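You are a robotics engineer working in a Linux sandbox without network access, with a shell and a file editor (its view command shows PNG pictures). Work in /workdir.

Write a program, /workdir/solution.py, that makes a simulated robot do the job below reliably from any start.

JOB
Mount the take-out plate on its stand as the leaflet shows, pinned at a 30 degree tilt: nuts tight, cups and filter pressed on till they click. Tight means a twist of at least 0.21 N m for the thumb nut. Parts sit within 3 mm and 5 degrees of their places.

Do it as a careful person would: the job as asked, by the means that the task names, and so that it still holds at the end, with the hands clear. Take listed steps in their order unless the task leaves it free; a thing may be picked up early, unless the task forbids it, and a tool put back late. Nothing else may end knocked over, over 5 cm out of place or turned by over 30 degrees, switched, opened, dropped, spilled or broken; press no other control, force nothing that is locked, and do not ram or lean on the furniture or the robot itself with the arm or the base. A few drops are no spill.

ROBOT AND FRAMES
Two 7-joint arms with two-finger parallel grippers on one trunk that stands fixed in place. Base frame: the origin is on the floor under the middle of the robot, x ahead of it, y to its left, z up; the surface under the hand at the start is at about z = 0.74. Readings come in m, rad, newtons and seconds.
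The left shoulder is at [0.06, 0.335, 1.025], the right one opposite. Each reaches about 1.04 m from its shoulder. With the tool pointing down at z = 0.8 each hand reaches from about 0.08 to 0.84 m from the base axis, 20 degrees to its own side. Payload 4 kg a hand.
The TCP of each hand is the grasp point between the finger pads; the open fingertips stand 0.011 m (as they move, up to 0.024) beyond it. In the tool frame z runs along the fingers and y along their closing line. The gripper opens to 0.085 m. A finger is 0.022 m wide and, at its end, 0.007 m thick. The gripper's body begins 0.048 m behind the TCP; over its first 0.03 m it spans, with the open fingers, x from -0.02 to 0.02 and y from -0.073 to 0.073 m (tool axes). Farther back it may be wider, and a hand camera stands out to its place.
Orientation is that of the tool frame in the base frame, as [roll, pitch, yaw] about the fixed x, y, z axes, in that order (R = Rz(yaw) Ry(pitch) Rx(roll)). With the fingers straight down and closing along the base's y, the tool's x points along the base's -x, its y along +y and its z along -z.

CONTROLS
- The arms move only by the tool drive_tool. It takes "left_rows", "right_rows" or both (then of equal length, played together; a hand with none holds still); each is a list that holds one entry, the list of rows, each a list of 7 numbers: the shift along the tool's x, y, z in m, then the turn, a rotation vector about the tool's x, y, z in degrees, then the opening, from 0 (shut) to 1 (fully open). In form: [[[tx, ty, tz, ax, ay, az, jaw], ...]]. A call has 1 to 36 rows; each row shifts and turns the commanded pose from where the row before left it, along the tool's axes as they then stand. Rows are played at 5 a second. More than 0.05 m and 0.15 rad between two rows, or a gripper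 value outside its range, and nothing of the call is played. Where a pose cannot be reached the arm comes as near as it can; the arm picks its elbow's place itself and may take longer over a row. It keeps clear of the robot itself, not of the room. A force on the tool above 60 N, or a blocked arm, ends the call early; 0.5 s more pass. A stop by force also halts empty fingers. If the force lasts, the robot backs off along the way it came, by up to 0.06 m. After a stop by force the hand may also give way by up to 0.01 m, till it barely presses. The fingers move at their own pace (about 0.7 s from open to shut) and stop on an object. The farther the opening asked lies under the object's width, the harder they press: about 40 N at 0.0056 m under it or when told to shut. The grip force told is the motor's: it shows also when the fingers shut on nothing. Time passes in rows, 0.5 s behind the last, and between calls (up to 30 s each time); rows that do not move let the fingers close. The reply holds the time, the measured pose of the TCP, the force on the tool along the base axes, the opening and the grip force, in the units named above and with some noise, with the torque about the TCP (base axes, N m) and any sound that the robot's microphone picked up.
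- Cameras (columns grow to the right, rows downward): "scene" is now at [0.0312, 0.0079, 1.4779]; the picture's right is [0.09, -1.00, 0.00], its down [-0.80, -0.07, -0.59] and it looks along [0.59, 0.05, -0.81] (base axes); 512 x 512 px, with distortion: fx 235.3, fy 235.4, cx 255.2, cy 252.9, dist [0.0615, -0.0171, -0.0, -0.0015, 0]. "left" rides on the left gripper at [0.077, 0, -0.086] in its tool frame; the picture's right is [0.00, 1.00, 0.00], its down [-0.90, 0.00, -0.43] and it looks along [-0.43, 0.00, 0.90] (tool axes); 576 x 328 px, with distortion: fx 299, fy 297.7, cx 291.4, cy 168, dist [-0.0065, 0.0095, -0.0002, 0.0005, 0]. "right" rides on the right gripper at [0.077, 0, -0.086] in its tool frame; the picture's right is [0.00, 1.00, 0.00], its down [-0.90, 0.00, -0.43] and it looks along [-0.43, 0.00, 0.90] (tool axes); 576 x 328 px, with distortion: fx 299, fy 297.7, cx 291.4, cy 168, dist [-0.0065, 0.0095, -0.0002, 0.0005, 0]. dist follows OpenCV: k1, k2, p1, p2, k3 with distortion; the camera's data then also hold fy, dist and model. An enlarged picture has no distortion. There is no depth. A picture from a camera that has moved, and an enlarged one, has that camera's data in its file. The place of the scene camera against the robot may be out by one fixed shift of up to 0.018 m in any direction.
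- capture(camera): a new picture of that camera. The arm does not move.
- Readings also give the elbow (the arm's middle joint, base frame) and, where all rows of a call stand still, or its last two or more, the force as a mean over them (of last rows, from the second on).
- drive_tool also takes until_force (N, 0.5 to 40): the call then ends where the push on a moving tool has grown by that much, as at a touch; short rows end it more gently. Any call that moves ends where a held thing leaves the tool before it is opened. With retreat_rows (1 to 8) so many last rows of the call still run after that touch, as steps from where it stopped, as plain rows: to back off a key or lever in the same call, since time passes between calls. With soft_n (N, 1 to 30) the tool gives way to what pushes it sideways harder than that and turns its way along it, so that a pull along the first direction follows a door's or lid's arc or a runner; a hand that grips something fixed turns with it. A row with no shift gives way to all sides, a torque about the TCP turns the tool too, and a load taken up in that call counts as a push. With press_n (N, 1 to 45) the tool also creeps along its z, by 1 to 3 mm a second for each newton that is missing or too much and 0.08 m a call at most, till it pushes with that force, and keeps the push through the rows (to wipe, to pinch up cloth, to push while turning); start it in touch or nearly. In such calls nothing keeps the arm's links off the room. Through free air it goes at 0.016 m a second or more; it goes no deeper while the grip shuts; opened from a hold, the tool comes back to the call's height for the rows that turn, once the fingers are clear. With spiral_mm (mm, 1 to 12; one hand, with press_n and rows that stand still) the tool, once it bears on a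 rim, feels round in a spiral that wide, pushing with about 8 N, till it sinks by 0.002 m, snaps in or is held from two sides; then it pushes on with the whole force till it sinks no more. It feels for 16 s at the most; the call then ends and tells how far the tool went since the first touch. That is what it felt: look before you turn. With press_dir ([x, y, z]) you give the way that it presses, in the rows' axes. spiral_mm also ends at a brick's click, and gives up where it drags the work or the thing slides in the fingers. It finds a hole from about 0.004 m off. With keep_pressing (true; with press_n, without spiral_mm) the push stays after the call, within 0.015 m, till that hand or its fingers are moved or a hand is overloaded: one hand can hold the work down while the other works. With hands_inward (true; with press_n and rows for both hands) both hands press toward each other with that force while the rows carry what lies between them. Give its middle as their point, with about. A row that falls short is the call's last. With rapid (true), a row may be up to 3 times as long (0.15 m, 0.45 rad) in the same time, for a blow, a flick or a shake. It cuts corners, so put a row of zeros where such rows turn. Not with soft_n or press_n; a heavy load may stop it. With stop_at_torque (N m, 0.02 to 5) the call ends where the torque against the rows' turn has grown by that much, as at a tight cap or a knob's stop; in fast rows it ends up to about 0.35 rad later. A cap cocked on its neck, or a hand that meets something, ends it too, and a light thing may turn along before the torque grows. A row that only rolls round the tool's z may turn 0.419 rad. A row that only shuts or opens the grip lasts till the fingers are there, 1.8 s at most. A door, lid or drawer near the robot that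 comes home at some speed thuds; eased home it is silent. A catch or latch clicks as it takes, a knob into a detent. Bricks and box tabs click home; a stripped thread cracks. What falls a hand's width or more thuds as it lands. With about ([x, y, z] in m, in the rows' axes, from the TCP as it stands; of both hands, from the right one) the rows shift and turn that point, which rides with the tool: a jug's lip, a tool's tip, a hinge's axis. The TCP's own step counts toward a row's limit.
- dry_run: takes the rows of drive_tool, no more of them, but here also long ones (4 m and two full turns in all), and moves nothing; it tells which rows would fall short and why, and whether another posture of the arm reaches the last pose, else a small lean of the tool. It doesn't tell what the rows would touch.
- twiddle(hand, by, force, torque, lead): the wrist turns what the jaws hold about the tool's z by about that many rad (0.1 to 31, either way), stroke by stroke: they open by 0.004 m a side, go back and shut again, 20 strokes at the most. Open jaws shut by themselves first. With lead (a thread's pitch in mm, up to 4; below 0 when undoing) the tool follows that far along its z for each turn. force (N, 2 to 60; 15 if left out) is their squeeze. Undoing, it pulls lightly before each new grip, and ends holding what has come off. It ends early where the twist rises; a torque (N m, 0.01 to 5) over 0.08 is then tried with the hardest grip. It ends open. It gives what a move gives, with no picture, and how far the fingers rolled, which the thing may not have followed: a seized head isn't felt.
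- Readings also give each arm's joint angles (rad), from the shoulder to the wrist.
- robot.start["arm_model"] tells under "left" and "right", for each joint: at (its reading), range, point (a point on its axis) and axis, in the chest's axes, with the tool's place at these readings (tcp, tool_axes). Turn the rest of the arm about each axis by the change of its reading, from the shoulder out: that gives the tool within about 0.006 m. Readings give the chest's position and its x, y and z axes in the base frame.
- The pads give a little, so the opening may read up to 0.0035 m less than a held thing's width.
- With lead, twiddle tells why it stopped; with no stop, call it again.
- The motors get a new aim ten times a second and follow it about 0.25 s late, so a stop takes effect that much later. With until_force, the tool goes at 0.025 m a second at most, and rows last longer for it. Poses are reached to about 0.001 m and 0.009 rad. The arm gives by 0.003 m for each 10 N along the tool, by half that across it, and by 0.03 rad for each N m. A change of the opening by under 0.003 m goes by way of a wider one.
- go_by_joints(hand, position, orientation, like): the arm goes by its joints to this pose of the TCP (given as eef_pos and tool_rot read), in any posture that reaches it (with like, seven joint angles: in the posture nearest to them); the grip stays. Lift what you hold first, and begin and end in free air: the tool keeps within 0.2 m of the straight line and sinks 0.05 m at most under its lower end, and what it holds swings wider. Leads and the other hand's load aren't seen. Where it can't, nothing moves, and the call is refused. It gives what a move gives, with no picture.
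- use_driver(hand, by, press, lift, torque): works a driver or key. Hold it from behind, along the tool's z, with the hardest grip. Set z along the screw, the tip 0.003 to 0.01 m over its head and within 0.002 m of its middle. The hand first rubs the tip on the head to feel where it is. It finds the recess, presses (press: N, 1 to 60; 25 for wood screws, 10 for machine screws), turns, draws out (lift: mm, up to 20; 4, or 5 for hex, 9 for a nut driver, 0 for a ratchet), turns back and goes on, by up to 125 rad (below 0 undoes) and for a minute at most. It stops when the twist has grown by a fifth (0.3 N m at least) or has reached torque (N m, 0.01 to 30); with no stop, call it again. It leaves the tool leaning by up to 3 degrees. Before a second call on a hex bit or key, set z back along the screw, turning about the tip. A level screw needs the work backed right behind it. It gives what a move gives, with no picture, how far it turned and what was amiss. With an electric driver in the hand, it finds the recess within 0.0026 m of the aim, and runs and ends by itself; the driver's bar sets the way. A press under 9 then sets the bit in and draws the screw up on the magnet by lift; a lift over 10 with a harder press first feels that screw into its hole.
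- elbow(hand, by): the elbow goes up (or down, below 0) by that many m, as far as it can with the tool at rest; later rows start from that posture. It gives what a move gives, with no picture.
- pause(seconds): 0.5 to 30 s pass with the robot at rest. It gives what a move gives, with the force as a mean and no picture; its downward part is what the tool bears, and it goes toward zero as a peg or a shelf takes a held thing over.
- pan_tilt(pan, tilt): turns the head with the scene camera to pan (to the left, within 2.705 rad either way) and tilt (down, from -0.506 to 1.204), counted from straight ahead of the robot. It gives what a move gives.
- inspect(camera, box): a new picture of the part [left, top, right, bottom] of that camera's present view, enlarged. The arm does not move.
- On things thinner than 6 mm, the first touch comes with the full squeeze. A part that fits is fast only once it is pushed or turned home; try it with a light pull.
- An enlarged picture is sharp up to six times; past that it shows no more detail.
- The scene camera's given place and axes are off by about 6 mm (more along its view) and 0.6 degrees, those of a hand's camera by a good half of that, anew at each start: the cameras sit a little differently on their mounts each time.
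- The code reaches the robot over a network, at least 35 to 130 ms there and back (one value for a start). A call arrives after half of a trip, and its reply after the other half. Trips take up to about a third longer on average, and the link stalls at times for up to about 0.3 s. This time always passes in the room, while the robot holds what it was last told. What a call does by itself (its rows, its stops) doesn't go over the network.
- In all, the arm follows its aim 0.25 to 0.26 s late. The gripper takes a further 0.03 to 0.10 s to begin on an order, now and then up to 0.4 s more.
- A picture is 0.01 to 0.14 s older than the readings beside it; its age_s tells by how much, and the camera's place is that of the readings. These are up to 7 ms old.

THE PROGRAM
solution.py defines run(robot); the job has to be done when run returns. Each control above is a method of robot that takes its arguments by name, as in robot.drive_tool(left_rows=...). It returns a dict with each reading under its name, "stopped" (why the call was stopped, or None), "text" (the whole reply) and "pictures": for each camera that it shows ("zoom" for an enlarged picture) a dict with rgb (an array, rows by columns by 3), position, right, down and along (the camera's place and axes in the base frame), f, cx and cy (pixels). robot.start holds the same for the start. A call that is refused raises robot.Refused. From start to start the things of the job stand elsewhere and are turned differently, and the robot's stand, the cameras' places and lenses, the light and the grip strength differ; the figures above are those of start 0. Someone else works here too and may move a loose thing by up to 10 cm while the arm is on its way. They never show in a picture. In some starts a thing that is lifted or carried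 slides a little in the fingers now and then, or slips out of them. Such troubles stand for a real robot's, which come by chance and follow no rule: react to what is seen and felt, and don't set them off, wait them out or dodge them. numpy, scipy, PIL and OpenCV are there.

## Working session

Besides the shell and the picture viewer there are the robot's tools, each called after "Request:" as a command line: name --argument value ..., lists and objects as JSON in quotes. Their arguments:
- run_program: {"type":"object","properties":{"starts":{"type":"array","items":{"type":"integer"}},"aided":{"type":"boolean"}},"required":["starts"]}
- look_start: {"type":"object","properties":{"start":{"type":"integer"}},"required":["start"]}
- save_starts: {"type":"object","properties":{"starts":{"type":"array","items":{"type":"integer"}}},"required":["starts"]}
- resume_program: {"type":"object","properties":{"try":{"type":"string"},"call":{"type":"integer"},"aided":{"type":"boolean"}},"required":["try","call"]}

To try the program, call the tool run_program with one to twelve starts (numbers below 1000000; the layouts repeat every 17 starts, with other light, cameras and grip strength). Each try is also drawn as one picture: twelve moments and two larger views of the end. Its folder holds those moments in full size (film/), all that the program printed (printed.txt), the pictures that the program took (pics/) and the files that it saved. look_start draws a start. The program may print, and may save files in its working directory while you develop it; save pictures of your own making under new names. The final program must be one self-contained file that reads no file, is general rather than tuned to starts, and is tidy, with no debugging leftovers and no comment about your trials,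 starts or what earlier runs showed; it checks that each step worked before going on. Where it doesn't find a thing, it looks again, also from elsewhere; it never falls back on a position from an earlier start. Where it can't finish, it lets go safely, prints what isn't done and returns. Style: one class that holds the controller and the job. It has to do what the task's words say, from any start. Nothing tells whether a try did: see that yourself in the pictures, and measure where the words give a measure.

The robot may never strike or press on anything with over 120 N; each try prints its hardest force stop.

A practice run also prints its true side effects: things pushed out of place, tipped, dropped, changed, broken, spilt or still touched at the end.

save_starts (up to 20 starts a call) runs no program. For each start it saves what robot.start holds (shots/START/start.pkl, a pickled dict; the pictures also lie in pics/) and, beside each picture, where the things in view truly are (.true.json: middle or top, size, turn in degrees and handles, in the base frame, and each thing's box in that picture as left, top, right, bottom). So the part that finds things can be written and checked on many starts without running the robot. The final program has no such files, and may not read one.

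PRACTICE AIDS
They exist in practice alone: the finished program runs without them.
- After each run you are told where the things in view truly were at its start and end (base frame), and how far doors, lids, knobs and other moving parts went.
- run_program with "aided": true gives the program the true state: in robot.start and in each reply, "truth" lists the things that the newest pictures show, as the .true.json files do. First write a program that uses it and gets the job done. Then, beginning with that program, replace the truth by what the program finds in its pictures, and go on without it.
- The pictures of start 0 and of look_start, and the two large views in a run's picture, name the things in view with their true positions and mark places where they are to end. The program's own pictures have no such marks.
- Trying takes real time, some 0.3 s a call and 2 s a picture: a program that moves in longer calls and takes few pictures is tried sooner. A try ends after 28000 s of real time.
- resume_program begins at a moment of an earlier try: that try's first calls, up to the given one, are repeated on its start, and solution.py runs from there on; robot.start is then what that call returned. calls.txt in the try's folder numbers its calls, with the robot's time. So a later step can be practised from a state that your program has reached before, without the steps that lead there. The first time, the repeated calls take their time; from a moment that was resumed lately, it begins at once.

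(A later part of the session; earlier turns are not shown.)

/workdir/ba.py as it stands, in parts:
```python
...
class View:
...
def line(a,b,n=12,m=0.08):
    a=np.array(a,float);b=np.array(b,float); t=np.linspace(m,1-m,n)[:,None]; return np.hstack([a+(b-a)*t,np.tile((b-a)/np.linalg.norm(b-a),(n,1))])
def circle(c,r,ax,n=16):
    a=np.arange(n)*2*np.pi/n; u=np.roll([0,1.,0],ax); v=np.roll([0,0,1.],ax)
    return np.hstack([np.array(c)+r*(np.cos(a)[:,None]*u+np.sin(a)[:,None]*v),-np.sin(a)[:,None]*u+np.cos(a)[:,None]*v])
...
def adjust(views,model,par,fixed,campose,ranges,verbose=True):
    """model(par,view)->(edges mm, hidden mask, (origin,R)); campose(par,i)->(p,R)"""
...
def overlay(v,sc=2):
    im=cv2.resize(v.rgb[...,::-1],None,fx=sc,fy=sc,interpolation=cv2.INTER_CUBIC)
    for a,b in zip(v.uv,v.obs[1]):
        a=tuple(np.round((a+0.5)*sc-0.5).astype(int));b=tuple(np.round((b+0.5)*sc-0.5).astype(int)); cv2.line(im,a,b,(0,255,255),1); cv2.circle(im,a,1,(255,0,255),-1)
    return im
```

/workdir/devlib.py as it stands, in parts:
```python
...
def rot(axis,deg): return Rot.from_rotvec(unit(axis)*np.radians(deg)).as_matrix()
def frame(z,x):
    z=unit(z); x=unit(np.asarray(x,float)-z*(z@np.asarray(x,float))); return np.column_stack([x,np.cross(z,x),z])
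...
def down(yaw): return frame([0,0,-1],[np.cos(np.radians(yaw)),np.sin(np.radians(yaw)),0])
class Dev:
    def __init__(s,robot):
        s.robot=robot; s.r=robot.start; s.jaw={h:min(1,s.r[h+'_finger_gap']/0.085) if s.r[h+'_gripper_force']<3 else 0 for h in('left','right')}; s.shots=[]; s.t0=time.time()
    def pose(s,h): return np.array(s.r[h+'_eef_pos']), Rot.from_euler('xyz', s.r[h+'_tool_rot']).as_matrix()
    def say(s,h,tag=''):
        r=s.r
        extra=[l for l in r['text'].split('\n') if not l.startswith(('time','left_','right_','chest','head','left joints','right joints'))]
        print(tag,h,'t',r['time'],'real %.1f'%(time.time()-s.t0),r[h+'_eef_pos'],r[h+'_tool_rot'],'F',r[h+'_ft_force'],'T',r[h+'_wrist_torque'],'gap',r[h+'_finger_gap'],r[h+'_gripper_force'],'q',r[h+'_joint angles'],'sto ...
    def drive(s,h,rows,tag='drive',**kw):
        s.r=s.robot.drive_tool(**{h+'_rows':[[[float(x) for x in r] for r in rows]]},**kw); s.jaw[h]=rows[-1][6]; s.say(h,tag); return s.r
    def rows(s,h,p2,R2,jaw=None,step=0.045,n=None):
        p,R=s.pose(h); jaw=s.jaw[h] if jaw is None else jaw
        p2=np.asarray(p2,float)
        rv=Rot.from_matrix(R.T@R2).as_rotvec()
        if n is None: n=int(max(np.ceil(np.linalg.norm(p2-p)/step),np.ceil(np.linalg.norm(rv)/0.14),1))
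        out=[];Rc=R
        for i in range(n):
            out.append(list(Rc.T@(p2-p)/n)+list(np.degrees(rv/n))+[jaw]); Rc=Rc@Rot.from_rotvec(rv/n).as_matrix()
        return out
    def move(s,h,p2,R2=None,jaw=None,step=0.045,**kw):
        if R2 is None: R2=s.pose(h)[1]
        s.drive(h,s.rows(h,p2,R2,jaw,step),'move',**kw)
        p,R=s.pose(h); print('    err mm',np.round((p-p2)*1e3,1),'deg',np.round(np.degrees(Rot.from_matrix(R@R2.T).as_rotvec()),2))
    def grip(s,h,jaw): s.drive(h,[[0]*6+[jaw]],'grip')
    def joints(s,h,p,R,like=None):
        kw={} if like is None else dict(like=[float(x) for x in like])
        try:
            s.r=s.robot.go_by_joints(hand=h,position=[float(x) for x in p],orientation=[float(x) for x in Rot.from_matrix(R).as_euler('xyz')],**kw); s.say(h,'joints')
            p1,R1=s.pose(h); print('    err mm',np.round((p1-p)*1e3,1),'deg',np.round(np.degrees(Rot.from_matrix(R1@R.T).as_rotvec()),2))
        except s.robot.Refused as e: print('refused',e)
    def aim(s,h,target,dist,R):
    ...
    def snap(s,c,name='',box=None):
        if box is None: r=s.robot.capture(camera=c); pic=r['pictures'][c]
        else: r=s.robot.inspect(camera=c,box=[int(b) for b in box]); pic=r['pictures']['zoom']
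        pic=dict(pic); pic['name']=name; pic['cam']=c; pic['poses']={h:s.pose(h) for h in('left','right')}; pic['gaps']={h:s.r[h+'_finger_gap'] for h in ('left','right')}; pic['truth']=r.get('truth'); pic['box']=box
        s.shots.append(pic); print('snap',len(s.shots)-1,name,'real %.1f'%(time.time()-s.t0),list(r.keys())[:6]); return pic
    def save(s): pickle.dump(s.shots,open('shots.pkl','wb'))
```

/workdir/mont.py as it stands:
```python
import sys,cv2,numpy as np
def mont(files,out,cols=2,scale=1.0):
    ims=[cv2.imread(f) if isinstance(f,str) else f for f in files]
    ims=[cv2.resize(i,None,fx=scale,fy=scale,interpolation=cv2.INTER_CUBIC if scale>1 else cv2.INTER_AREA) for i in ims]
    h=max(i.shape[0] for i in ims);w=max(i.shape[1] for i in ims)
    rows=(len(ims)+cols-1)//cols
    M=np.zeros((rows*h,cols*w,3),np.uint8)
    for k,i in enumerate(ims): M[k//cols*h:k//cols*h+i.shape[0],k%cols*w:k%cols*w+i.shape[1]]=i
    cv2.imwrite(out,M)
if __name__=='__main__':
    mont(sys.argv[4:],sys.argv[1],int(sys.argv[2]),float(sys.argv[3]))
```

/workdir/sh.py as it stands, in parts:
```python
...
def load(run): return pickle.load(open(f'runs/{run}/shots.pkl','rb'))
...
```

```bash
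cd /workdir; python3 - <<'E'
from ba import *
S=pickle.load(open('runs/004_start0/shots.pkl','rb'))
for a,b in[(6,7),(8,9),(19,20),(22,23),(24,25)]:
  for off in (0,0.5):
    A=View(S[a]);B=View(S[b]); KA=A.K.copy();KB=B.K.copy();KA[:2,2]-=off;KB[:2,2]-=off
    H=KB@np.linalg.inv(KA); w=cv2.warpPerspective(A.im,H,B.im.shape[1::-1],flags=cv2.INTER_CUBIC).mean(2); z=cv2.GaussianBlur(B.im.mean(2),(0,0),KB[0,0]/KA[0,0]*0.8)
    cc,M=cv2.findTransformECC(w,z,np.eye(2,3,dtype=np.float32),cv2.MOTION_TRANSLATION); print(a,b,off,M[:,2])
E
cat > e2.py <<'E'
def run(robot):
    d=Dev(robot); h='right'
    def rel(row,n=1,**kw):
        p,R=d.pose(h); d.r=robot.drive_tool(right_rows=[[list(row)+[1]]*n],**kw); p2,R2=d.pose(h)
        print(row,n,kw,'t',d.r['time'],'moved',np.round(R.T@(p2-p)*1e3,1),np.round(np.degrees(Rot.from_matrix(R.T@R2).as_rotvec()),2),'abs',np.round(p2*1e3,1),np.round(np.degrees(Rot.from_matrix(R2@down(180).T).as_rotvec()),2))
    try:
        d.move(h,[0.5,-0.3,0.95],down(170))
        for i in range(4): rel([0]*6)
        d.r=robot.pause(seconds=1); d.say(h)
        for i in range(4): rel([0.0005,0,0,0,0,0])
        for i in range(3): rel([0,0.002,0,0,0,0])
        for i in range(2): rel([0,0,0,0.3,0,0])
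        for i in range(3):
            rel([0,0,0.01,0,0,0]); rel([0,0,-0.01,0,0,0])
        for i in range(2):
            rel([0,0,0.002,0,0,0],5); rel([0,0,-0.002,0,0,0],5)
        for i in range(3):
            rel([0,0,0.03,0,0,0],3); rel([0,0,-0.03,0,0,0],3)
        rel([0]*6)
        for i in range(2):
            rel([0,0,0.004,0,0,0],5,until_force=5); rel([0,0,-0.004,0,0,0],5)
        d.joints(h,np.array([0.5,-0.3,0.95]),down(90)); rel([0]*6); rel([0]*6)
        d.joints(h,np.array([0.45,-0.35,0.9]),down(0)); rel([0]*6)
        print(robot.dry_run(right_rows=[[[0.6,0,0,0,0,0,1]]]))
        print(robot.dry_run(right_rows=[[[0.06,0,0,0,0,0,1]]]))
        for j in (1,0.6,0.4,0.25,0):
            d.grip(h,j); d.snap(h,'jaw')
        h='left'
        d.joints(h,np.array([0.55,0.2,1.02]),rot([0,1,0],-20)@down(180))
        R=rot([0,1,0],-10)@down(180); k=np.array([0.63,0.165,0.92])
        d.move(h,k-R[:,2]*0.06,R,0.55); d.move(h,k-R[:,2]*0.06,R); d.snap(h,'knob'); d.move(h,k,R,step=0.015); d.move(h,k,R); d.snap(h,'knob'); d.grip(h,0); d.snap(h,'knob')
        p,R=d.pose(h); ab=R.T@(np.array([0.6,0.165,0.835])-p)
        for i in range(3):
            d.drive(h,[[0,0,0,0,-2.5,0,0]]*4+[[0]*7]*3,about=[float(x) for x in ab]); print([t['now'] for t in d.snap(h,'tilt')['truth'] if 'now' in t])
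        d.grip(h,0.5); d.r=robot.pause(seconds=2); d.say(h); print([t['now'] for t in d.snap(h,'tilt')['truth'] if 'now' in t])
    finally: d.save()
E
cat devlib.py e2.py > solution.py
```

```text
6 7 0 [1.46 0.05]
6 7 0.5 [ 0.95 -0.46]
8 9 0 [0.61 0.77]
8 9 0.5 [0.14 0.28]
19 20 0 [1.39 0.73]
19 20 0.5 [-0.11 -0.72]
22 23 0 [2.88 1.1 ]
22 23 0.5 [ 1.4  -0.38]
24 25 0 [ 0.91 -0.35]
24 25 0.5 [-0.58 -1.83]
```

Request:
run_program --starts '[0]' --aided true

```text
start 0: the program ran to its end; ended at 74 s after 71 calls; force stops 0; side effects: none; picture: runs/005_start0/film.png
truly, at the start (base frame, m): take-out plate middle [0.491, 0.375, 0.763], turned 102.0 degrees; locating dowel middle [0.438, -0.393, 0.757], turned 22.0 degrees; locating dowel middle [0.72, -0.21, 0.757], turned -126.0 degrees; index pin middle [0.507, -0.297, 0.75], turned 154.0 degrees; bellows cup middle [0.623, 0.387, 0.763], turned -90.0 degrees; bellows cup middle [0.734, 0.405, 0.75], turned 96.0 degrees; bellows cup middle [0.656, 0.307, 0.763], turned 101.0 degrees; bellows cup middle [0.808, 0.242, 0.753], turned 85.0 degrees; bellows cup middle [0.602, 0.225, 0.75], turned 9.0 degrees; bellows cup middle [0.693, 0.19, 0.753], turned 159.0 degrees; thumb nut middle [0.614, -0.265, 0.748], turned 172.0 degrees; thumb nut middle [0.726, -0.449, 0.748], turned -11.0 degrees; vacuum filter middle [0.541, -0.427, 0.754], turned -139.0 degrees; tilt cradle middle [0.6, 0.002, 0.833], turned to -0.0 degrees (shut 0.0, open 60.0); plate rest middle [0.504, 0.343, 0.746], turned -90.0 degrees
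truly, at the end (base frame, m): take-out plate middle [0.491, 0.375, 0.763], turned 102.0 degrees; locating dowel middle [0.438, -0.393, 0.757], turned 22.0 degrees; locating dowel middle [0.72, -0.21, 0.757], turned -126.0 degrees; index pin middle [0.507, -0.297, 0.75], turned 154.0 degrees; bellows cup middle [0.623, 0.387, 0.763], turned -90.0 degrees; bellows cup middle [0.734, 0.405, 0.75], turned 96.0 degrees; bellows cup middle [0.656, 0.307, 0.763], turned 101.0 degrees; bellows cup middle [0.808, 0.242, 0.753], turned 85.0 degrees; bellows cup middle [0.602, 0.225, 0.75], turned 9.0 degrees; bellows cup middle [0.693, 0.19, 0.753], turned 159.0 degrees; thumb nut middle [0.614, -0.265, 0.748], turned 172.0 degrees; thumb nut middle [0.726, -0.449, 0.748], turned -11.0 degrees; vacuum filter middle [0.541, -0.427, 0.754], turned -139.0 degrees; tilt cradle middle [0.601, 0.002, 0.833], turned to 29.7 degrees (shut 0.0, open 60.0); cup board middle [0.653, 0.327, 0.749], turned -90.0 degrees; dowel holder middle [0.66, -0.35, 0.752], turned -90.0 degrees
truly, parts that move: tilt cradle turns from 0 (shut) to 60 (open) degrees: -0 at the start, -0 to 29.7 on the way, 29.7 at the end
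0.02  0.09 -0.2 ]
move left t 60.6 real 40.9 [0.6193, 0.1649, 0.979] [-3.142, 0.173, 3.138] F [-0.1, -0.1, -0.4] T [0.0, 0.04, -0.02] gap 0.0472 0.1 q [-0.124, 0.738, -0.873, 1.262, 0.67, 1.253, 2.402] stop None []
    err mm [-0.3 -0.1 -0.1] deg [ 0.02  0.09 -0.2 ]
snap 5 knob real 41.5 ['stopped', 'text', 'taken', 'truth', 'pictures']
move left t 62.1 real 42.3 [0.6303, 0.1664, 0.921] [3.14, 0.178, -3.136] F [0.2, -0.5, 0.3] T [0.02, -0.03, 0.01] gap 0.0472 0.2 q [-0.113, 0.805, -0.824, 1.333, 0.724, 1.126, 2.351] stop None []
    err mm [0.3 1.4 1. ] deg [ 0.09 -0.2   0.34]
move left t 62.9 real 42.8 [0.6304, 0.1654, 0.9198] [-3.141, 0.169, 3.136] F [0.3, -0.7, 0.5] T [0.01, 0.02, -0.04] gap 0.0472 0.1 q [-0.112, 0.812, -0.829, 1.323, 0.721, 1.136, 2.365] stop None []
    err mm [ 0.4  0.4 -0.2] deg [-0.03  0.32 -0.33]
snap 6 knob real 43.5 ['stopped', 'text', 'taken', 'truth', 'pictures']
grip left t 64.2 real 44.1 [0.6304, 0.1651, 0.9199] [-3.14, 0.169, 3.136] F [-0.8, -0.9, -0.2] T [-0.02, -0.04, -0.02] gap 0.0238 38.8 q [-0.113, 0.812, -0.829, 1.323, 0.721, 1.134, 2.365] stop None []
snap 7 knob real 45.4 ['stopped', 'text', 'taken', 'truth', 'pictures']
drive left t 66.2 real 47.0 [0.6173, 0.165, 0.9233] [-3.138, 0.354, -3.14] F [5.2, -2.5, -2.6] T [0.16, -0.16, 0.0] gap 0.0238 38.8 q [-0.124, 0.675, -0.78, 1.592, 0.846, 0.862, 2.164] stop None []
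snap 8 tilt real 47.7 ['stopped', 'text', 'taken', 'truth', 'pictures']
[8.7]
drive left t 68.3 real 49.2 [0.6013, 0.1649, 0.9251] [-3.136, 0.531, -3.138] F [5.5, -2.2, -1.9] T [-0.05, -0.11, 0.23] gap 0.0238 38.7 q [-0.044, 0.548, -0.644, 1.833, 1.082, 0.614, 1.847] stop None []
snap 9 tilt real 50.0 ['stopped', 'text', 'taken', 'truth', 'pictures']
[18.9]
drive left t 70.4 real 51.5 [0.5844, 0.165, 0.9236] [-3.137, 0.698, 3.141] F [-0.7, -2.1, -1.9] T [-0.02, -0.24, 0.05] gap 0.0238 39.2 q [0.127, 0.466, -0.449, 2.049, 1.597, 0.483, 1.248] stop None ['heard: click']
snap 10 tilt real 52.7 ['stopped', 'text', 'taken', 'truth', 'pictures']
[29.6]
grip left t 71.6 real 53.4 [0.5841, 0.166, 0.9236] [-3.137, 0.698, 3.141] F [-0.4, -0.2, -0.1] T [0.01, -0.05, 0.02] gap 0.0428 0.0 q [0.126, 0.464, -0.449, 2.051, 1.595, 0.482, 1.251] stop None []
 left t 74.2 real 54.6 [0.584, 0.166, 0.9235] [-3.137, 0.698, 3.141] F [0.5, 0.8, -0.2] T [0.01, 0.0, 0.02] gap 0.0428 0.0 q [0.126, 0.464, -0.449, 2.051, 1.595, 0.482, 1.251] stop None []
snap 11 tilt real 55.4 ['stopped', 'text', 'taken', 'truth', 'pictures']
[29.7]
```

```bash
cd /workdir; head -n 52 runs/005_start0/printed.txt | cut -c1-420 | sed 's/  */ /g; s/, /,/g'
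```

```text
move right t 1.8 real 0.9 [0.5019,-0.2989,0.9492] [3.14,-0.003,2.967] F [-0.3,0.7,-0.1] T [-0.02,-0.02,0.01] gap 0.0852 0.1 q [-0.129,0.431,-0.278,1.655,0.127,1.075,2.78] stop None []
 err mm [ 1.9 1.1 -0.8] deg [ 0.12 0.15 -0. ]
[0,0,0,0,0,0] 1 {} t 2.6 moved [-0.1 0.3 -0.5] [ 0.13 -0.17 -0. ] abs [ 502.1 -298.6 949.7] [ -0.03 0. -10. ]
[0,0,0,0,0,0] 1 {} t 3.4 moved [-0.2 -0.1 0.1] [0. 0. 0.] abs [ 502.3 -298.7 949.6] [ -0.03 0. -10. ]
[0,0,0,0,0,0] 1 {} t 4.1 moved [ 0.1 -0. 0.1] [0. 0. 0.] abs [ 502.2 -298.7 949.5] [ -0.03 0. -10. ]
[0,0,0,0,0,0] 1 {} t 4.9 moved [0. 0. 0.] [0. 0. 0.] abs [ 502.2 -298.7 949.5] [ -0.03 0. -10. ]
 right t 6.5 real 3.1 [0.5023,-0.2987,0.9495] [-3.141,0.0,2.967] F [-0.5,0.2,0.3] T [0.0,-0.01,-0.01] gap 0.0852 0.0 q [-0.126,0.429,-0.278,1.656,0.129,1.073,2.779] stop None []
[0.0005,0,0,0,0,0] 1 {} t 7.3 moved [ 1. -0.3 -0.3] [0. 0. 0.] abs [ 501.3 -298.8 949.8] [ -0.03 0. -10. ]
[0.0005,0,0,0,0,0] 1 {} t 8.1 moved [ 1.2 -0.3 0. ] [0. 0. 0.] abs [ 500.1 -298.9 949.8] [ -0.03 0. -10. ]
[0.0005,0,0,0,0,0] 1 {} t 8.9 moved [ 0.6 -1.2 0.1] [0. 0. 0.] abs [ 499.3 -300. 949.7] [ -0.03 0. -10. ]
[0.0005,0,0,0,0,0] 1 {} t 9.7 moved [ 0. 0.1 -0.1] [0. 0. 0.] abs [ 499.3 -299.9 949.8] [ -0.03 0. -10. ]
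[0,0.002,0,0,0,0] 1 {} t 10.4 moved [0.8 2.8 0.2] [0. 0. 0.] abs [ 499. -297. 949.6] [ -0.03 0. -10. ]
[0,0.002,0,0,0,0] 1 {} t 11.2 moved [-0.1 2.5 -0.4] [0. 0. 0.] abs [ 499.5 -294.6 950. ] [ -0.03 0. -10. ]
[0,0.002,0,0,0,0] 1 {} t 12.0 moved [-0. 0.9 0.3] [0. 0. 0.] abs [ 499.7 -293.7 949.7] [ -0.03 0. -10. ]
[0,0,0,0.3,0,0] 1 {} t 12.8 moved [-0. -0.1 0. ] [0. 0. 0.] abs [ 499.7 -293.8 949.7] [ -0.03 0. -10. ]
[0,0,0,0.3,0,0] 1 {} t 13.6 moved [0. 0. 0.] [ 0.46 -0.11 0. ] abs [ 499.7 -293.8 949.7] [ -0.5 -0.07 -10. ]
[0,0,0.01,0,0,0] 1 {} t 14.4 moved [ 0.7 -0. 10.4] [0. 0. 0.] abs [ 499. -293.8 939.3] [ -0.5 -0.07 -10. ]
[0,0,-0.01,0,0,0] 1 {} t 15.2 moved [ 1. -0.3 -11.4] [-0.11 -0.11 0. ] abs [ 498. -293.8 950.7] [ -0.4 -0.2 -10. ]
[0,0,0.01,0,0,0] 1 {} t 15.9 moved [-1.1 0.4 10.5] [ 0.11 0.11 -0. ] abs [ 499.2 -293.7 940.2] [ -0.5 -0.07 -10. ]
[0,0,-0.01,0,0,0] 1 {} t 16.7 moved [-0. -0.2 -9.9] [ 0. -0.11 0. ] abs [ 499.2 -293.8 950.1] [ -0.51 -0.19 -10. ]
[0,0,0.01,0,0,0] 1 {} t 17.5 moved [-0.3 0.1 10. ] [-0. 0.11 -0. ] abs [ 499.5 -293.8 940.1] [ -0.5 -0.07 -10. ]
[0,0,-0.01,0,0,0] 1 {} t 18.3 moved [ -0.3 0.4 -10.3] [ 0. -0.11 0. ] abs [ 499.9 -293.4 950.4] [ -0.51 -0.19 -10. ]
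[0,0,0.002,0,0,0] 5 {} t 19.9 moved [ 1.4 -0.4 10.4] [-0. 0.11 -0. ] abs [ 498.5 -293.6 940. ] [ -0.5 -0.07 -10. ]
[0,0,-0.002,0,0,0] 5 {} t 21.5 moved [ -0.4 0.1 -10. ] [0. 0. 0.] abs [ 498.9 -293.5 950. ] [ -0.5 -0.07 -10. ]
[0,0,0.002,0,0,0] 5 {} t 23.1 moved [-0.3 -0.8 9.4] [0. 0. 0.] abs [ 499.1 -294.4 940.6] [ -0.5 -0.07 -10. ]
[0,0,-0.002,0,0,0] 5 {} t 24.7 moved [ -0.2 -0.1 -10. ] [ 0. -0.11 0. ] abs [ 499.3 -294.5 950.6] [ -0.51 -0.19 -10. ]
[0,0,0.03,0,0,0] 3 {} t 25.8 moved [-0. 0.3 90.1] [-0. 0.11 -0. ] abs [ 499.6 -295. 860.5] [ -0.5 -0.07 -10. ]
[0,0,-0.03,0,0,0] 3 {} t 27.0 moved [ -0.5 0.4 -89.2] [ 0. -0.11 0. ] abs [ 500.1 -293.9 949.7] [ -0.51 -0.19 -10. ]
[0,0,0.03,0,0,0] 3 {} t 28.2 moved [ 0.9 1.5 89.7] [-0. 0.11 -0. ] abs [ 499.7 -293.1 860. ] [ -0.5 -0.07 -10. ]
[0,0,-0.03,0,0,0] 3 {} t 29.6 moved [ 0.6 -0.3 -91. ] [ 0. -0.11 0. ] abs [ 499. -292.5 951. ] [ -0.51 -0.19 -10. ]
[0,0,0.03,0,0,0] 3 {} t 30.9 moved [-0.7 -1.8 91.3] [-0. 0.11 -0. ] abs [ 499.6 -295.2 859.7] [ -0.5 -0.07 -10. ]
[0,0,-0.03,0,0,0] 3 {} t 32.2 moved [ 1.4 -1.3 -90.7] [-0.11 -0.11 0. ] abs [ 498. -295.4 950.4] [ -0.4 -0.2 -10. ]
[0,0,0,0,0,0] 1 {} t 33.0 moved [ 0.1 -0. 0.5] [ 0.11 0.11 -0. ] abs [ 497.9 -295.4 949.9] [ -0.5 -0.07 -10. ]
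[0,0,0.004,0,0,0] 5 {'until_force': 5} t 34.6 moved [-0.8 1.3 19.9] [0. 0. 0.] abs [ 498.9 -294.4 930. ] [ -0.5 -0.07 -10. ]
[0,0,-0.004,0,0,0] 5 {} t 36.2 moved [ -0.3 0.7 -19.3] [ 0. -0.11 0. ] abs [ 499.3 -293.6 949.3] [ -0.51 -0.19 -10. ]
[0,0,0.004,0,0,0] 5 {'until_force': 5} t 37.8 moved [-0.3 -1.2 19.5] [-0. 0.11 -0. ] abs [ 499.4 -295. 929.8] [ -0.5 -0.07 -10. ]
[0,0,-0.004,0,0,0] 5 {} t 39.3 moved [ 0.2 0.9 -20.3] [ 0. -0.11 0. ] abs [ 499.3 -293.9 950.1] [ -0.51 -0.19 -10. ]
joints right t 43.0 real 25.2 [0.5003,-0.3003,0.9496] [3.14,-0.002,1.574] F [0.1,-1.4,-0.1] T [0.0,0.0,0.0] gap 0.0852 0.1 q [0.459,0.436,0.567,1.688,-0.26,1.093,1.761] stop None []
 err mm [ 0.3 -0.3 -0.4] deg [ 0.11 -0.09 0.18]
[0,0,0,0,0,0] 1 {} t 43.8 moved [ 0. 0.1 -0.2] [ 0. 0. -0.11] abs [ 500.4 -300.3 949.8] [ 1.60e-01 2.00e-02 -8.97e+01]
[0,0,0,0,0,0] 1 {} t 44.6 moved [ 0. -0.1 0.1] [0. 0. 0.] abs [ 500.3 -300.3 949.7] [ 1.60e-01 2.00e-02 -8.97e+01]
joints right t 48.8 real 29.0 [0.4501,-0.3498,0.8997] [3.138,0.003,0.005] F [-0.7,1.5,0.3] T [-0.02,-0.03,-0.01] gap 0.0852 0.1 q [0.597,0.485,0.909,1.934,-0.463,0.949,0.539] stop None []
 err mm [ 0.1 0.2 -0.3] deg [-0.21 0.17 0.29]
[0,0,0,0,0,0] 1 {} t 49.6 moved [ 0.2 0.1 -0.1] [0. 0. 0.] abs [ 450.3 -349.9 899.8] [ -0.27 -0.32 -179.71]
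{'stopped': None,'text': 'right hand would fall short: row 1 (row 1: joint 4 at its end (1 is at the shoulder); short by 0.277 m and 0.0 rad; no clear posture reaches the last pose from here)','right hand would fall short': 'row 1 (row 1: joint 4 at its end (1 is at the shoulder); short by 0.277 m and 0.0 rad; no clear posture reaches the last pose from here)','truth': [{'name': 'take-out plate','centre': [0.491,
{'stopped': None,'text': 'every row is in reach','every row is in reach': '','truth': [{'name': 'take-out plate','centre': [0.491,0.375,0.763],'size': [0.238,0.1,0.022],'yaw': 102.0,'tilt': 0,'foot_top_z': [0.752,0.774]},{'name': 'locating dowel','centre': [0.438,-0.393,0.757],'size': [0.014,0.014,0.035],'yaw': 22.0,'tilt': 0,'foot_top_z': [0.74,0.775]},{'name': 'locating dowel','centre': [0
grip right t 50.5 real 30.8 [0.4503,-0.3499,0.8998] [3.138,0.003,0.005] F [-0.3,0.3,-0.7] T [0.03,0.01,-0.02] gap 0.0852 0.0 q [0.597,0.485,0.909,1.934,-0.463,0.949,0.539] stop None []
snap 0 jaw real 31.4 ['stopped','text','taken','truth','pictures']
grip right t 51.8 real 31.9 [0.4502,-0.3499,0.8997] [3.138,0.004,-0.004] F [-0.6,0.7,0.3] T [0.01,-0.02,0.02] gap 0.0513 0.1 q [0.599,0.485,0.911,1.934,-0.464,0.951,0.532] stop None []
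snap 1 jaw real 32.9 ['stopped','text','taken','truth','pictures']
grip right t 52.9 real 33.3 [0.4502,-0.3499,0.8997] [3.138,0.004,-0.004] F [-0.5,-0.4,0.5] T [0.01,0.01,-0.02] gap 0.0338 0.0 q [0.599,0.485,0.911,1.934,-0.464,0.951,0.532] stop None []
snap 2 jaw real 34.2 ['stopped','text','taken','truth','pictures']
```

```bash
cd /workdir; cat > fit_parts.py <<'E'
from ba import *
S=pickle.load(open('runs/004_start0/shots.pkl','rb'))
RC=Rot.from_euler('xyz',[-25.5,0,90],degrees=True).as_matrix()
cal={'left':np.array([2.3,4.68,-4.16,1.11,-1.13,0.05]),'right':np.array([3.46,-1.7,-5.49,-1.53,-0.36,-0.84])}
def mkview(pic):
    v=View(pic); p,R=pic['poses'][pic['cam']]; x=cal[pic['cam']]; R0=R@RC
    v.K[:2,2]+=0.5*(v.K[0,0]/299-1)
    v.p=v.p0=p+R@[0.077,0,-0.086]+R0@x[:3]/1e3; v.R=v.R0=R0@Rot.from_rotvec(np.radians(x[3:])/5).as_matrix(); return v
def revolved(prof,eye):
    E=[circle((0,0,z),r,2,28) for z,r in prof]
    for (z0,r0),(z1,r1) in zip(prof,prof[1:]):
        s=(r1-r0)/max(z1-z0,1e-3); c=np.clip((r0+s*(eye[2]-z0))/np.hypot(*eye[:2]),-1,1)
        for sg in(-1,1):
            a=np.arctan2(eye[1],eye[0])+sg*np.arccos(c); k=1 if abs(c)<1 and z1-z0>0.5 else 0.01
            E.append(line((k*r0*np.cos(a),k*r0*np.sin(a),z0 if k==1 else 5),(k*r1*np.cos(a),k*r1*np.sin(a),z1 if k==1 else 6),6,0.2))
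    return np.vstack(E)
def selfhid(P,eye,prof):
    d=eye-P;d/=np.linalg.norm(d,axis=1)[:,None]; Q=P[:,None]+d[:,None]*np.arange(0.4,40,0.4)[None,:,None]; pr=np.array(prof)
    return (np.hypot(Q[...,0],Q[...,1])<np.interp(Q[...,2],pr[:,0],pr[:,1],0,0)-0.05).any(1)
if __name__=='__main__':
  ims=[]
  for name,ids,o,par,pf,fixed in [
   ('nut',[12,13],[0.614,-0.265,0.74],dict(r0=8,z0=6,r1=13.2,z1=17),lambda q:[(0,q['r0']),(q['z0'],q['r0']),(q['z0'],q['r1']),(q['z1'],q['r1'])],[]),
   ('filter',[14,15],[0.541,-0.427,0.74],dict(r0=11,z0=26,r1=9,z1=28),lambda q:[(0,q['r0']),(q['z0'],q['r0']),(q['z1'],q['r1'])],[]),
   ('dowel',[16,17],[0.438,-0.393,0.74],dict(r0=4,z0=17,r1=7,z1=34,r2=6,z2=35),lambda q:[(0,q['r0']-1),(2,q['r0']),(q['z0'],q['r0']),(q['z0'],q['r1']),(q['z1'],q['r1']),(q['z2'],q['r2'])],[]),
   ('cup',[22,23,26],[0.656,0.307,0.75],dict(r0=7.5,z0=10,r1=10,z1=13,r2=7.5,z2=16.5,r3=10,z3=19.5,r4=7.5,z4=22,r5=11,z5=27),lambda q:[(0,q['r0'])]+[(q[f'z{i}'],q[f'r{i}']) for i in range(6)],['z5']),
   ]:
    views=[mkview(S[i]) for i in ids]; par.update(x=0,y=0)
    def model(q,i,eye=None):
        O=np.array(o)+np.array([q['x'],q['y'],0])/1e3; e=(views[i].p-O)*1e3; E=revolved(pf(q),e)
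        return selfhid(E[:,:3],e,pf(q)) if eye is not None else (E,(O,np.eye(3)))
    cp=lambda q,i:(views[i].p0,views[i].R0)
    adjust(views,model,par,list(par)[:-2],cp,[2,1],False); adjust(views,model,par,fixed,cp,[1.5,1,0.6,0.4],False)
    print(name,{k:round(float(v),2) for k,v in par.items()})
    for v in views[:2]:
        c=v.uv.mean(0); sc=2*1184/v.K[0,0]; im=overlay(v,sc); ims.append(cv2.getRectSubPix(im,(400,400),tuple(c*sc)))
  mont(ims,'v/a.png',4)
  views=[mkview(S[i]) for i in (18,19,20,21)]
  par=dict(x=0,y=0,z=0,yaw=12,L=119,W=50,w=27,a=58,b=86,t=8,h1=42,h2=73,r1=4.5,r2=4.2,ny=103,nx=35,nr=3.5,nz=22,nz0=20,nr1=2.5)
  def model(q,i,eye=None):
    O=np.array([0.491,0.375,0.752])+np.array([q['x'],q['y'],q['z']])/1e3; R=Rot.from_euler('z',q['yaw'],degrees=True).as_matrix(); e=(views[i].p-O)@R*1e3
    h=[(q['w'],-q['a']),(q['w'],q['a']),(q['W'],q['b']),(q['W'],q['L']),(-q['W'],q['L']),(-q['W'],q['b'])]; h+=[(-a,-b) for a,b in h]; E=[];H=[]
    for a,b in zip(h,h[1:]+h[:1]):
        n=np.array([b[1]-a[1],a[0]-b[0]]); 
        E+=[line((*a,q['t']),(*b,q['t']),8),line((*a,0),(*b,0),8)]; H+=[np.zeros(8,bool),np.full(8,n@(e[:2]-a)/np.linalg.norm(n)<50)]
    for s in(-1,1):
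        E+=[circle((0,s*q['h1'],q['t']),q['r1'],2),circle((0,s*q['h2'],q['t']),q['r2'],2)]; H+=[np.zeros(32,bool)]
    for c in [(0,0,0)]+[(i*q['nx'],j*q['ny'],0) for i in(-1,0,1) for j in(-1,1)]:
        pr=[(12,q['nr']),(q['nz0'],q['nr']),(q['nz'],q['nr1'])]; X=revolved(pr,e-c); H.append(selfhid(X[:,:3],e-c,pr)); X[:,:3]+=c; E.append(X)
    return np.concatenate(H) if eye is not None else (np.vstack(E),(O,R))
  cp=lambda q,i:(views[i].p0,views[i].R0)
  adjust(views,model,par,list(par)[4:],cp,[3,2],False); adjust(views,model,par,[],cp,[2,1.5,1,0.6],False)
  print({k:round(float(v),2) for k,v in par.items()})
  mont([overlay(v,1.4) for v in views[1:3]],'v/b.png',2)
  mont([cv2.imread('v/a.png'),cv2.imread('v/b.png')],'v/a.png',1); im=cv2.imread('v/a.png'); cv2.imwrite('v/a.png',im[:1260])
E
python3 fit_parts.py
```

```text
nut {'r0': 8.01, 'z0': 4.44, 'r1': 13.3, 'z1': 15.79, 'x': 0.06, 'y': -0.99}
filter {'r0': 10.91, 'z0': 25.76, 'r1': 8.92, 'z1': 27.87, 'x': -0.87, 'y': 0.41}
dowel {'r0': 4.02, 'z0': 19.62, 'r1': 6.99, 'z1': 34.09, 'r2': 6.42, 'z2': 35.53, 'x': -0.07, 'y': -0.31}
numpy/_core/fromnumeric.py:3860: RuntimeWarning: Mean of empty slice.
  return _methods._mean(a, axis=axis, dtype=dtype,
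numpy/_core/_methods.py:144: RuntimeWarning: invalid value encountered in scalar divide
  ret = ret.dtype.type(ret / rcount)
Traceback (most recent call last):
  File "/workdir/fit_parts.py", line 33, in <module>
    adjust(views,model,par,list(par)[:-2],cp,[2,1],False); adjust(views,model,par,fixed,cp,[1.5,1,0.6,0.4],False)
    ~~~~~~^^^^^^^^^^^^^^^^^^^^^^^^^^^^^^^^^^^^^^^^^^^^^^^
  File "/workdir/ba.py", line 59, in adjust
    idx=np.nonzero(ok)[0]; t,good=search(v,uv[idx],nr[idx],max(rng*sc,1.5)); idx=idx[good]
                                  ~~~~~~^^^^^^^^^^^^^^^^^^^^^^^^^^^^^^^^^^^
  File "/workdir/ba.py", line 35, in search
    t=np.arange(-rng-1,rng+1.01,0.5); tg=np.column_stack([-nr[:,1],nr[:,0]]); pr=0
ValueError: arange: cannot compute length
```

View /workdir/v/a.png

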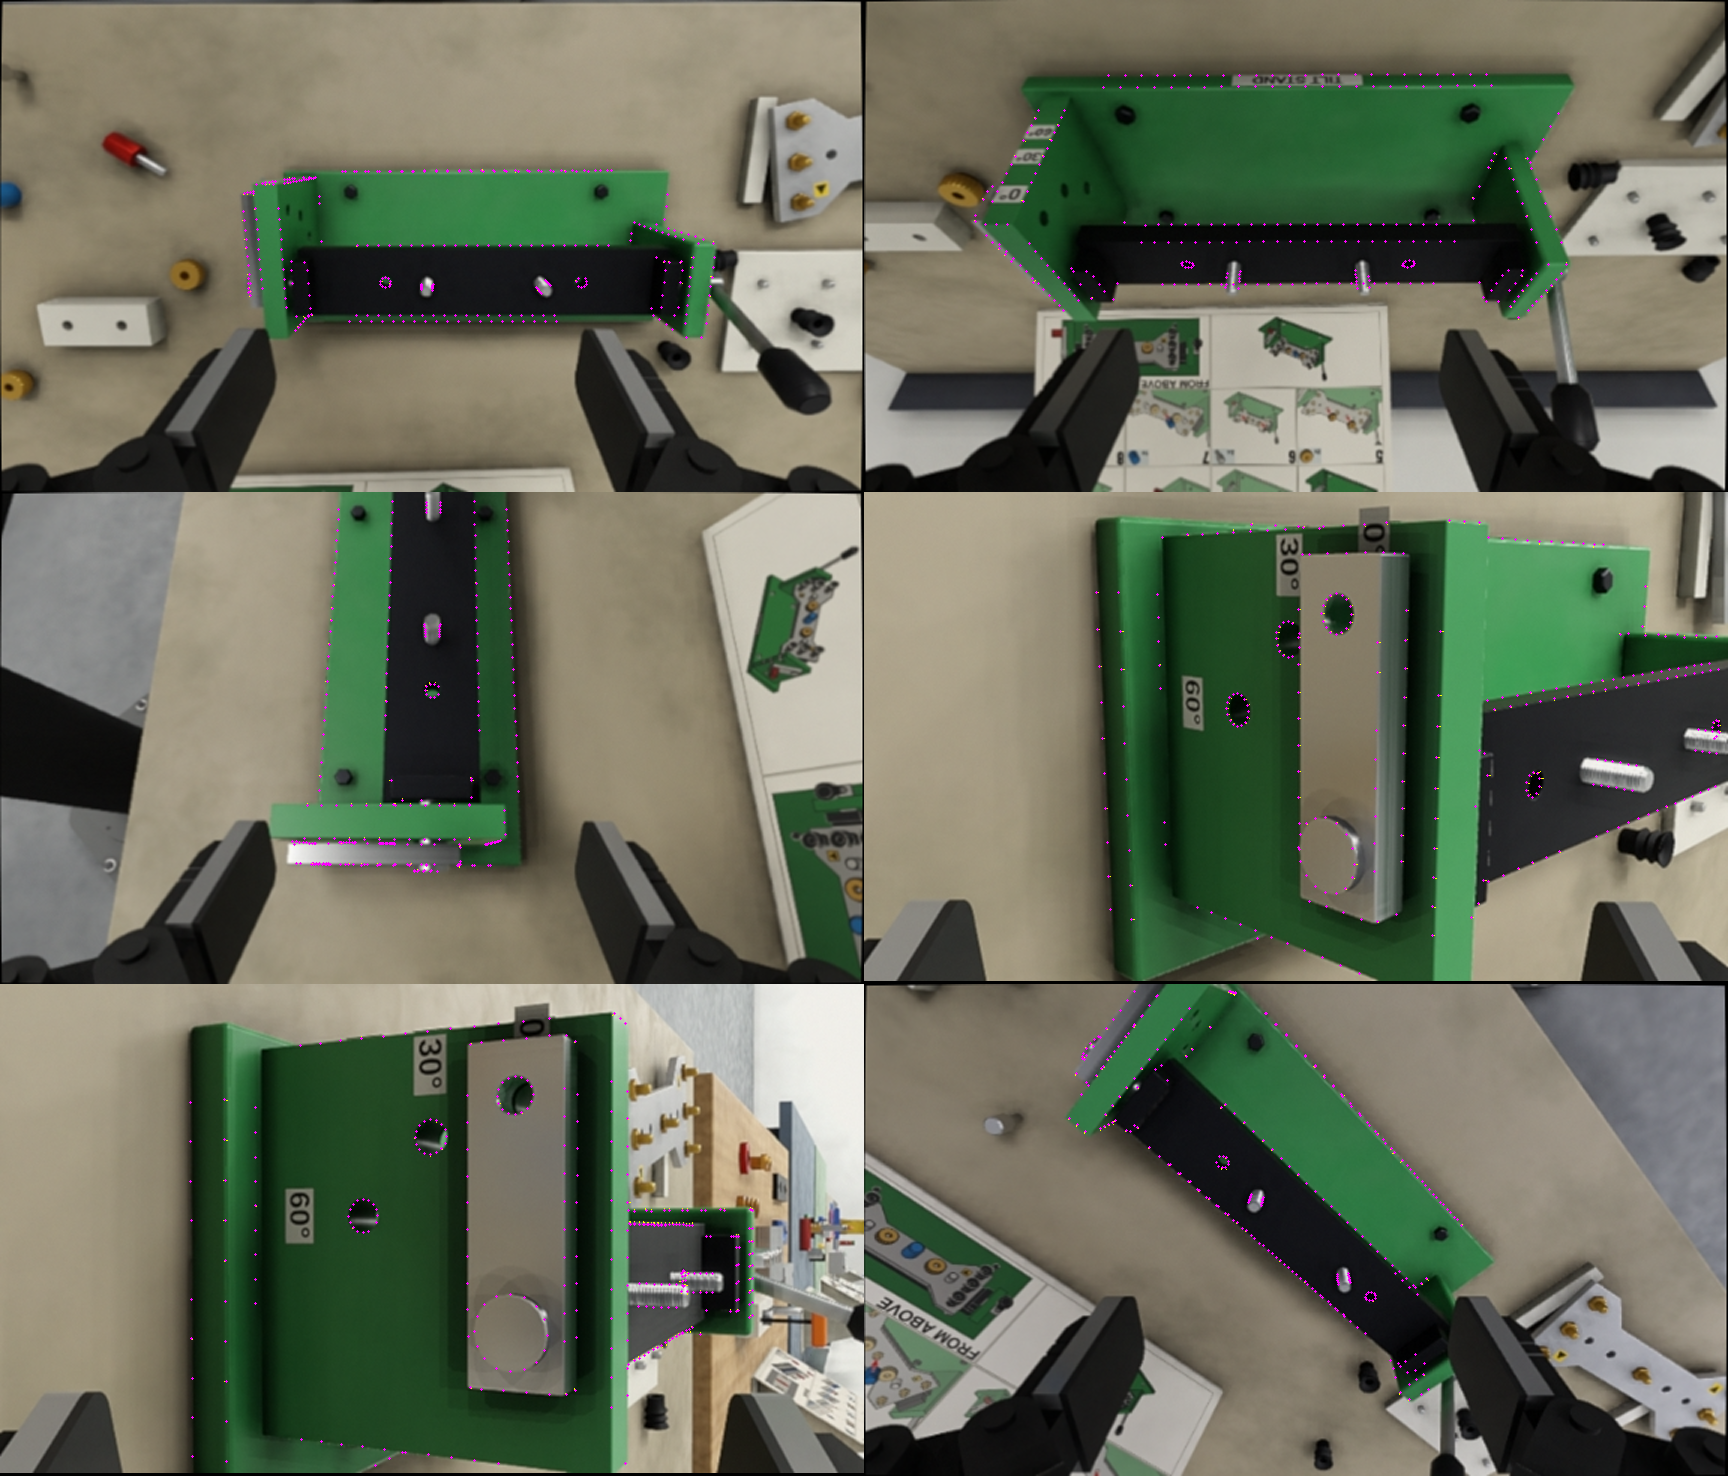

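```bash
cd /workdir; sed -i 's/\[22,23,26\]/[22,23]/' fit_parts.py; python3 fit_parts.py && python3 -c "
import cv2; im=cv2.imread('v/a.png'); cv2.imwrite('v/a.png',cv2.resize(im,None,fx=.75,fy=.75,interpolation=cv2.INTER_AREA))"
```

```text
nut {'r0': 8.01, 'z0': 4.44, 'r1': 13.3, 'z1': 15.79, 'x': 0.06, 'y': -0.99}
filter {'r0': 10.91, 'z0': 25.76, 'r1': 8.92, 'z1': 27.87, 'x': -0.87, 'y': 0.41}
dowel {'r0': 4.02, 'z0': 19.62, 'r1': 6.99, 'z1': 34.09, 'r2': 6.42, 'z2': 35.53, 'x': -0.07, 'y': -0.31}
cup {'r0': 8.02, 'z0': 10.56, 'r1': 10.47, 'z1': 12.35, 'r2': 8.0, 'z2': 16.07, 'r3': 10.43, 'z3': 19.47, 'r4': 8.4, 'z4': 22.18, 'r5': 11.14, 'z5': 27.0, 'x': -0.02, 'y': 0.59}
{'x': 0.04, 'y': -0.1, 'z': 0.21, 'yaw': 12.31, 'L': 120.03, 'W': 50.26, 'w': 27.13, 'a': 58.29, 'b': 86.32, 't': 7.4, 'h1': 42.37, 'h2': 73.57, 'r1': 4.51, 'r2': 4.21, 'ny': 103.79, 'nx': 35.19, 'nr': 4.05, 'nz': 21.16, 'nz0': 19.3, 'nr1': 3.08}
```

View /workdir/v/a.png

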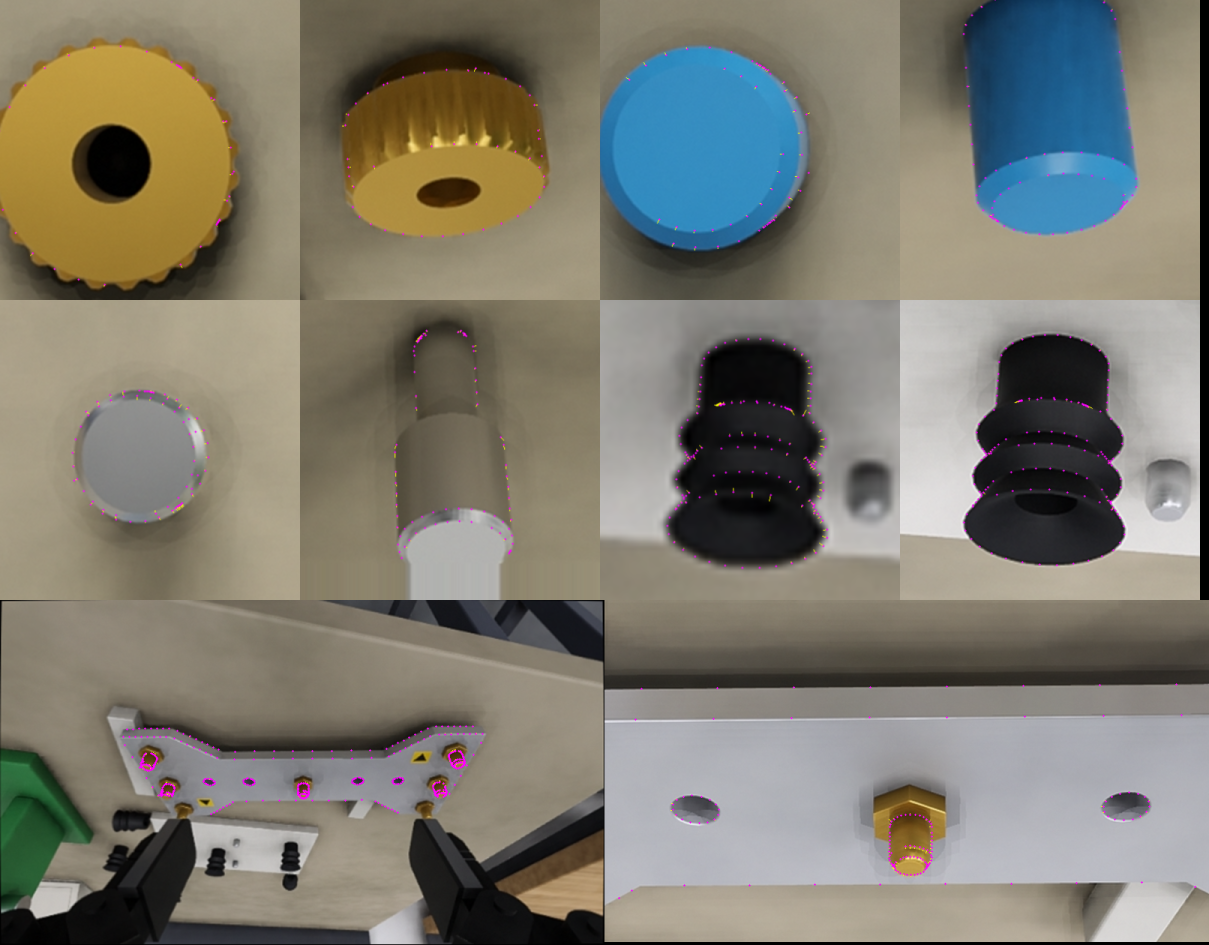

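```bash
cd /workdir; python3 - <<'E'
s=open('devlib.py').read()
s=s.replace("s.t0=time.time()\n","s.t0=time.time(); s.cmd={h:s.pose(h) for h in('left','right')}; s.ref=None\n",1)
s=s.replace("""        print(tag,h,'t',r['time'],'real %.1f'%(time.time()-s.t0),r[h+'_eef_pos'],r[h+'_tool_rot'],'F',r[h+'_ft_force'],'T',r[h+'_wrist_torque'],'gap',r[h+'_finger_gap'],r[h+'_gripper_force'],'q',r[h+'_joint angles'],'stop',r['stopped'],extra)""",
"""        p,R=s.pose(h); f=lambda v,n=1:' '.join('%.*f'%(n,x) for x in v)
        rel=f(p*1e3) if s.ref is None else 'rel '+f(s.ref[1].T@(p-s.ref[0])*1e3)+' / '+f(np.degrees(Rot.from_matrix(s.ref[1].T@R).as_rotvec()))
        print(tag,h[0],'t',r['time'],rel,'| F',f(R.T@r[h+'_ft_force']),'T',f(R.T@r[h+'_wrist_torque'],2),'gap',r[h+'_finger_gap'],r[h+'_gripper_force'],('q '+f(r[h+'_joint angles'],2)) if tag=='joints' else '',r['stopped'] or '',extra or '')""")
s=s.replace("s.jaw[h]=rows[-1][6]; s.say(h,tag); return s.r","""s.jaw[h]=rows[-1][6]; s.say(h,tag)
        p,R=s.cmd[h]
        for r in rows: p=p+R@np.array(r[:3]); R=R@Rot.from_rotvec(np.radians(r[3:6])).as_matrix()
        s.cmd[h]=s.pose(h) if s.r['stopped'] or 'press_n' in kw or 'about' in kw or 'reach' in s.r['text'] else (p,R)
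        return s.r""")
s=s.replace("p,R=s.pose(h); jaw=s.jaw","p,R=s.cmd[h]; jaw=s.jaw")
s=s.replace("        p,R=s.pose(h); print('    err mm',np.round((p-p2)*1e3,1),'deg',np.round(np.degrees(Rot.from_matrix(R@R2.T).as_rotvec()),2))\n","")
s=s.replace("            p1,R1=s.pose(h); print('    err mm',np.round((p1-p)*1e3,1),'deg',np.round(np.degrees(Rot.from_matrix(R1@R.T).as_rotvec()),2))","            s.cmd[h]=(np.array(p,float),R)")
s=s.replace("print('refused',e)","print('refused',e); raise")
s=s.replace(",'real %.1f'%(time.time()-s.t0),list(r.keys())[:6]); return pic",",[(t['centre'],t.get('yaw'),t.get('tilt'),t.get('now')) for t in (pic['truth'] or []) if name.split()[0] in t['name']]); return pic")
open('devlib.py','w').write(s)
E
cat > e3.py <<'E'
O=np.array([0.6,0,0.74]); RT=rot([0,1,0],-30); N=RT[:,2]
def cr(x,y,z): return O+[0,0,0.095]+RT@np.array([x,y,z-4])/1e3   # z from cradle top
HB=[196,160,388,269]
def run(robot):
    d=Dev(robot)
    try:
        h='left'; p,R=d.pose(h); d.move(h,p-R[:,2]*0.08); d.joints(h,[0.45,0.35,1.0],down(282))
        h='right'; a=np.array([np.cos(np.radians(64)),np.sin(np.radians(64)),0]); k=np.array([0.507,-0.297,0.75])-a*0.0125
        R=frame(0.5*a+[0,0,-0.866],a); g=k-R[:,2]*0.0205
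        d.joints(h,g-R[:,2]*0.08,R); d.ref=(g,R); d.move(h,g-R[:,2]*0.03,R,0.45); d.snap(h,'pin',HB); d.move(h,g,R,step=0.01,until_force=8); d.grip(h,0); d.snap(h,'pin',HB)
        d.move(h,g+[0,0,0.06],R); d.snap(h,'pin',HB)
        hole=O+[-0.055*0.866,-0.168,0.095-0.0275]; a=np.array([0,1.,0]); R=frame(0.5*a+[0,0,-0.866],a); g=hole-a*0.014-R[:,2]*0.0205
        d.ref=(g,np.eye(3)); d.move(h,g-a*0.04,R); d.snap('scene','pin',[270,180,390,300]); d.move(h,g-a*0.028,R); d.snap(h,'pin')
        d.drive(h,[[0]*7]*15,'press',press_n=12,press_dir=list(map(float,R.T@a)),spiral_mm=4); d.snap(h,'pin',HB)
        d.grip(h,0.45); d.move(h,d.cmd[h][0]-R[:,2]*0.08); d.snap(h,'pin'); d.snap(h,'tilt'); d.ref=None
        d.joints(h,[0.4,-0.4,1.0],down(90))
        h='left'; c=np.array([0.491,0.375,0.752]); R=down(282.3); g=c+[0,0,0.0203+0.001]
        d.joints(h,g+[0,0,0.08],R); d.ref=(g,R); d.move(h,g+[0,0,0.03],R,0.85); d.move(h,g,R,step=0.01,until_force=8); d.grip(h,0); d.snap(h,'take-out')
        d.move(h,g+[0,0,0.2],R); d.snap(h,'take-out')
        R=RT@down(270); g=cr(0,0,21.3); d.joints(h,g+N*0.15,R); d.ref=(g,R); d.move(h,g+N*0.05,R); d.snap(h,'take-out'); d.snap('scene','take-out',[190,160,330,300]); d.move(h,g+N*0.026,R); d.snap(h,'take-out')
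        d.drive(h,[[0]*7]*15,'press',press_n=12,spiral_mm=4); d.snap(h,'take-out')
        d.grip(h,0.85); d.move(h,d.cmd[h][0]-R[:,2]*0.1); d.snap(h,'take-out'); d.snap(h,'tilt',HB); d.ref=None
        d.joints(h,[0.4,0.4,1.0],down(270))
    finally: d.save()
E
cat devlib.py e3.py > solution.py
```

```text
(no output)
```

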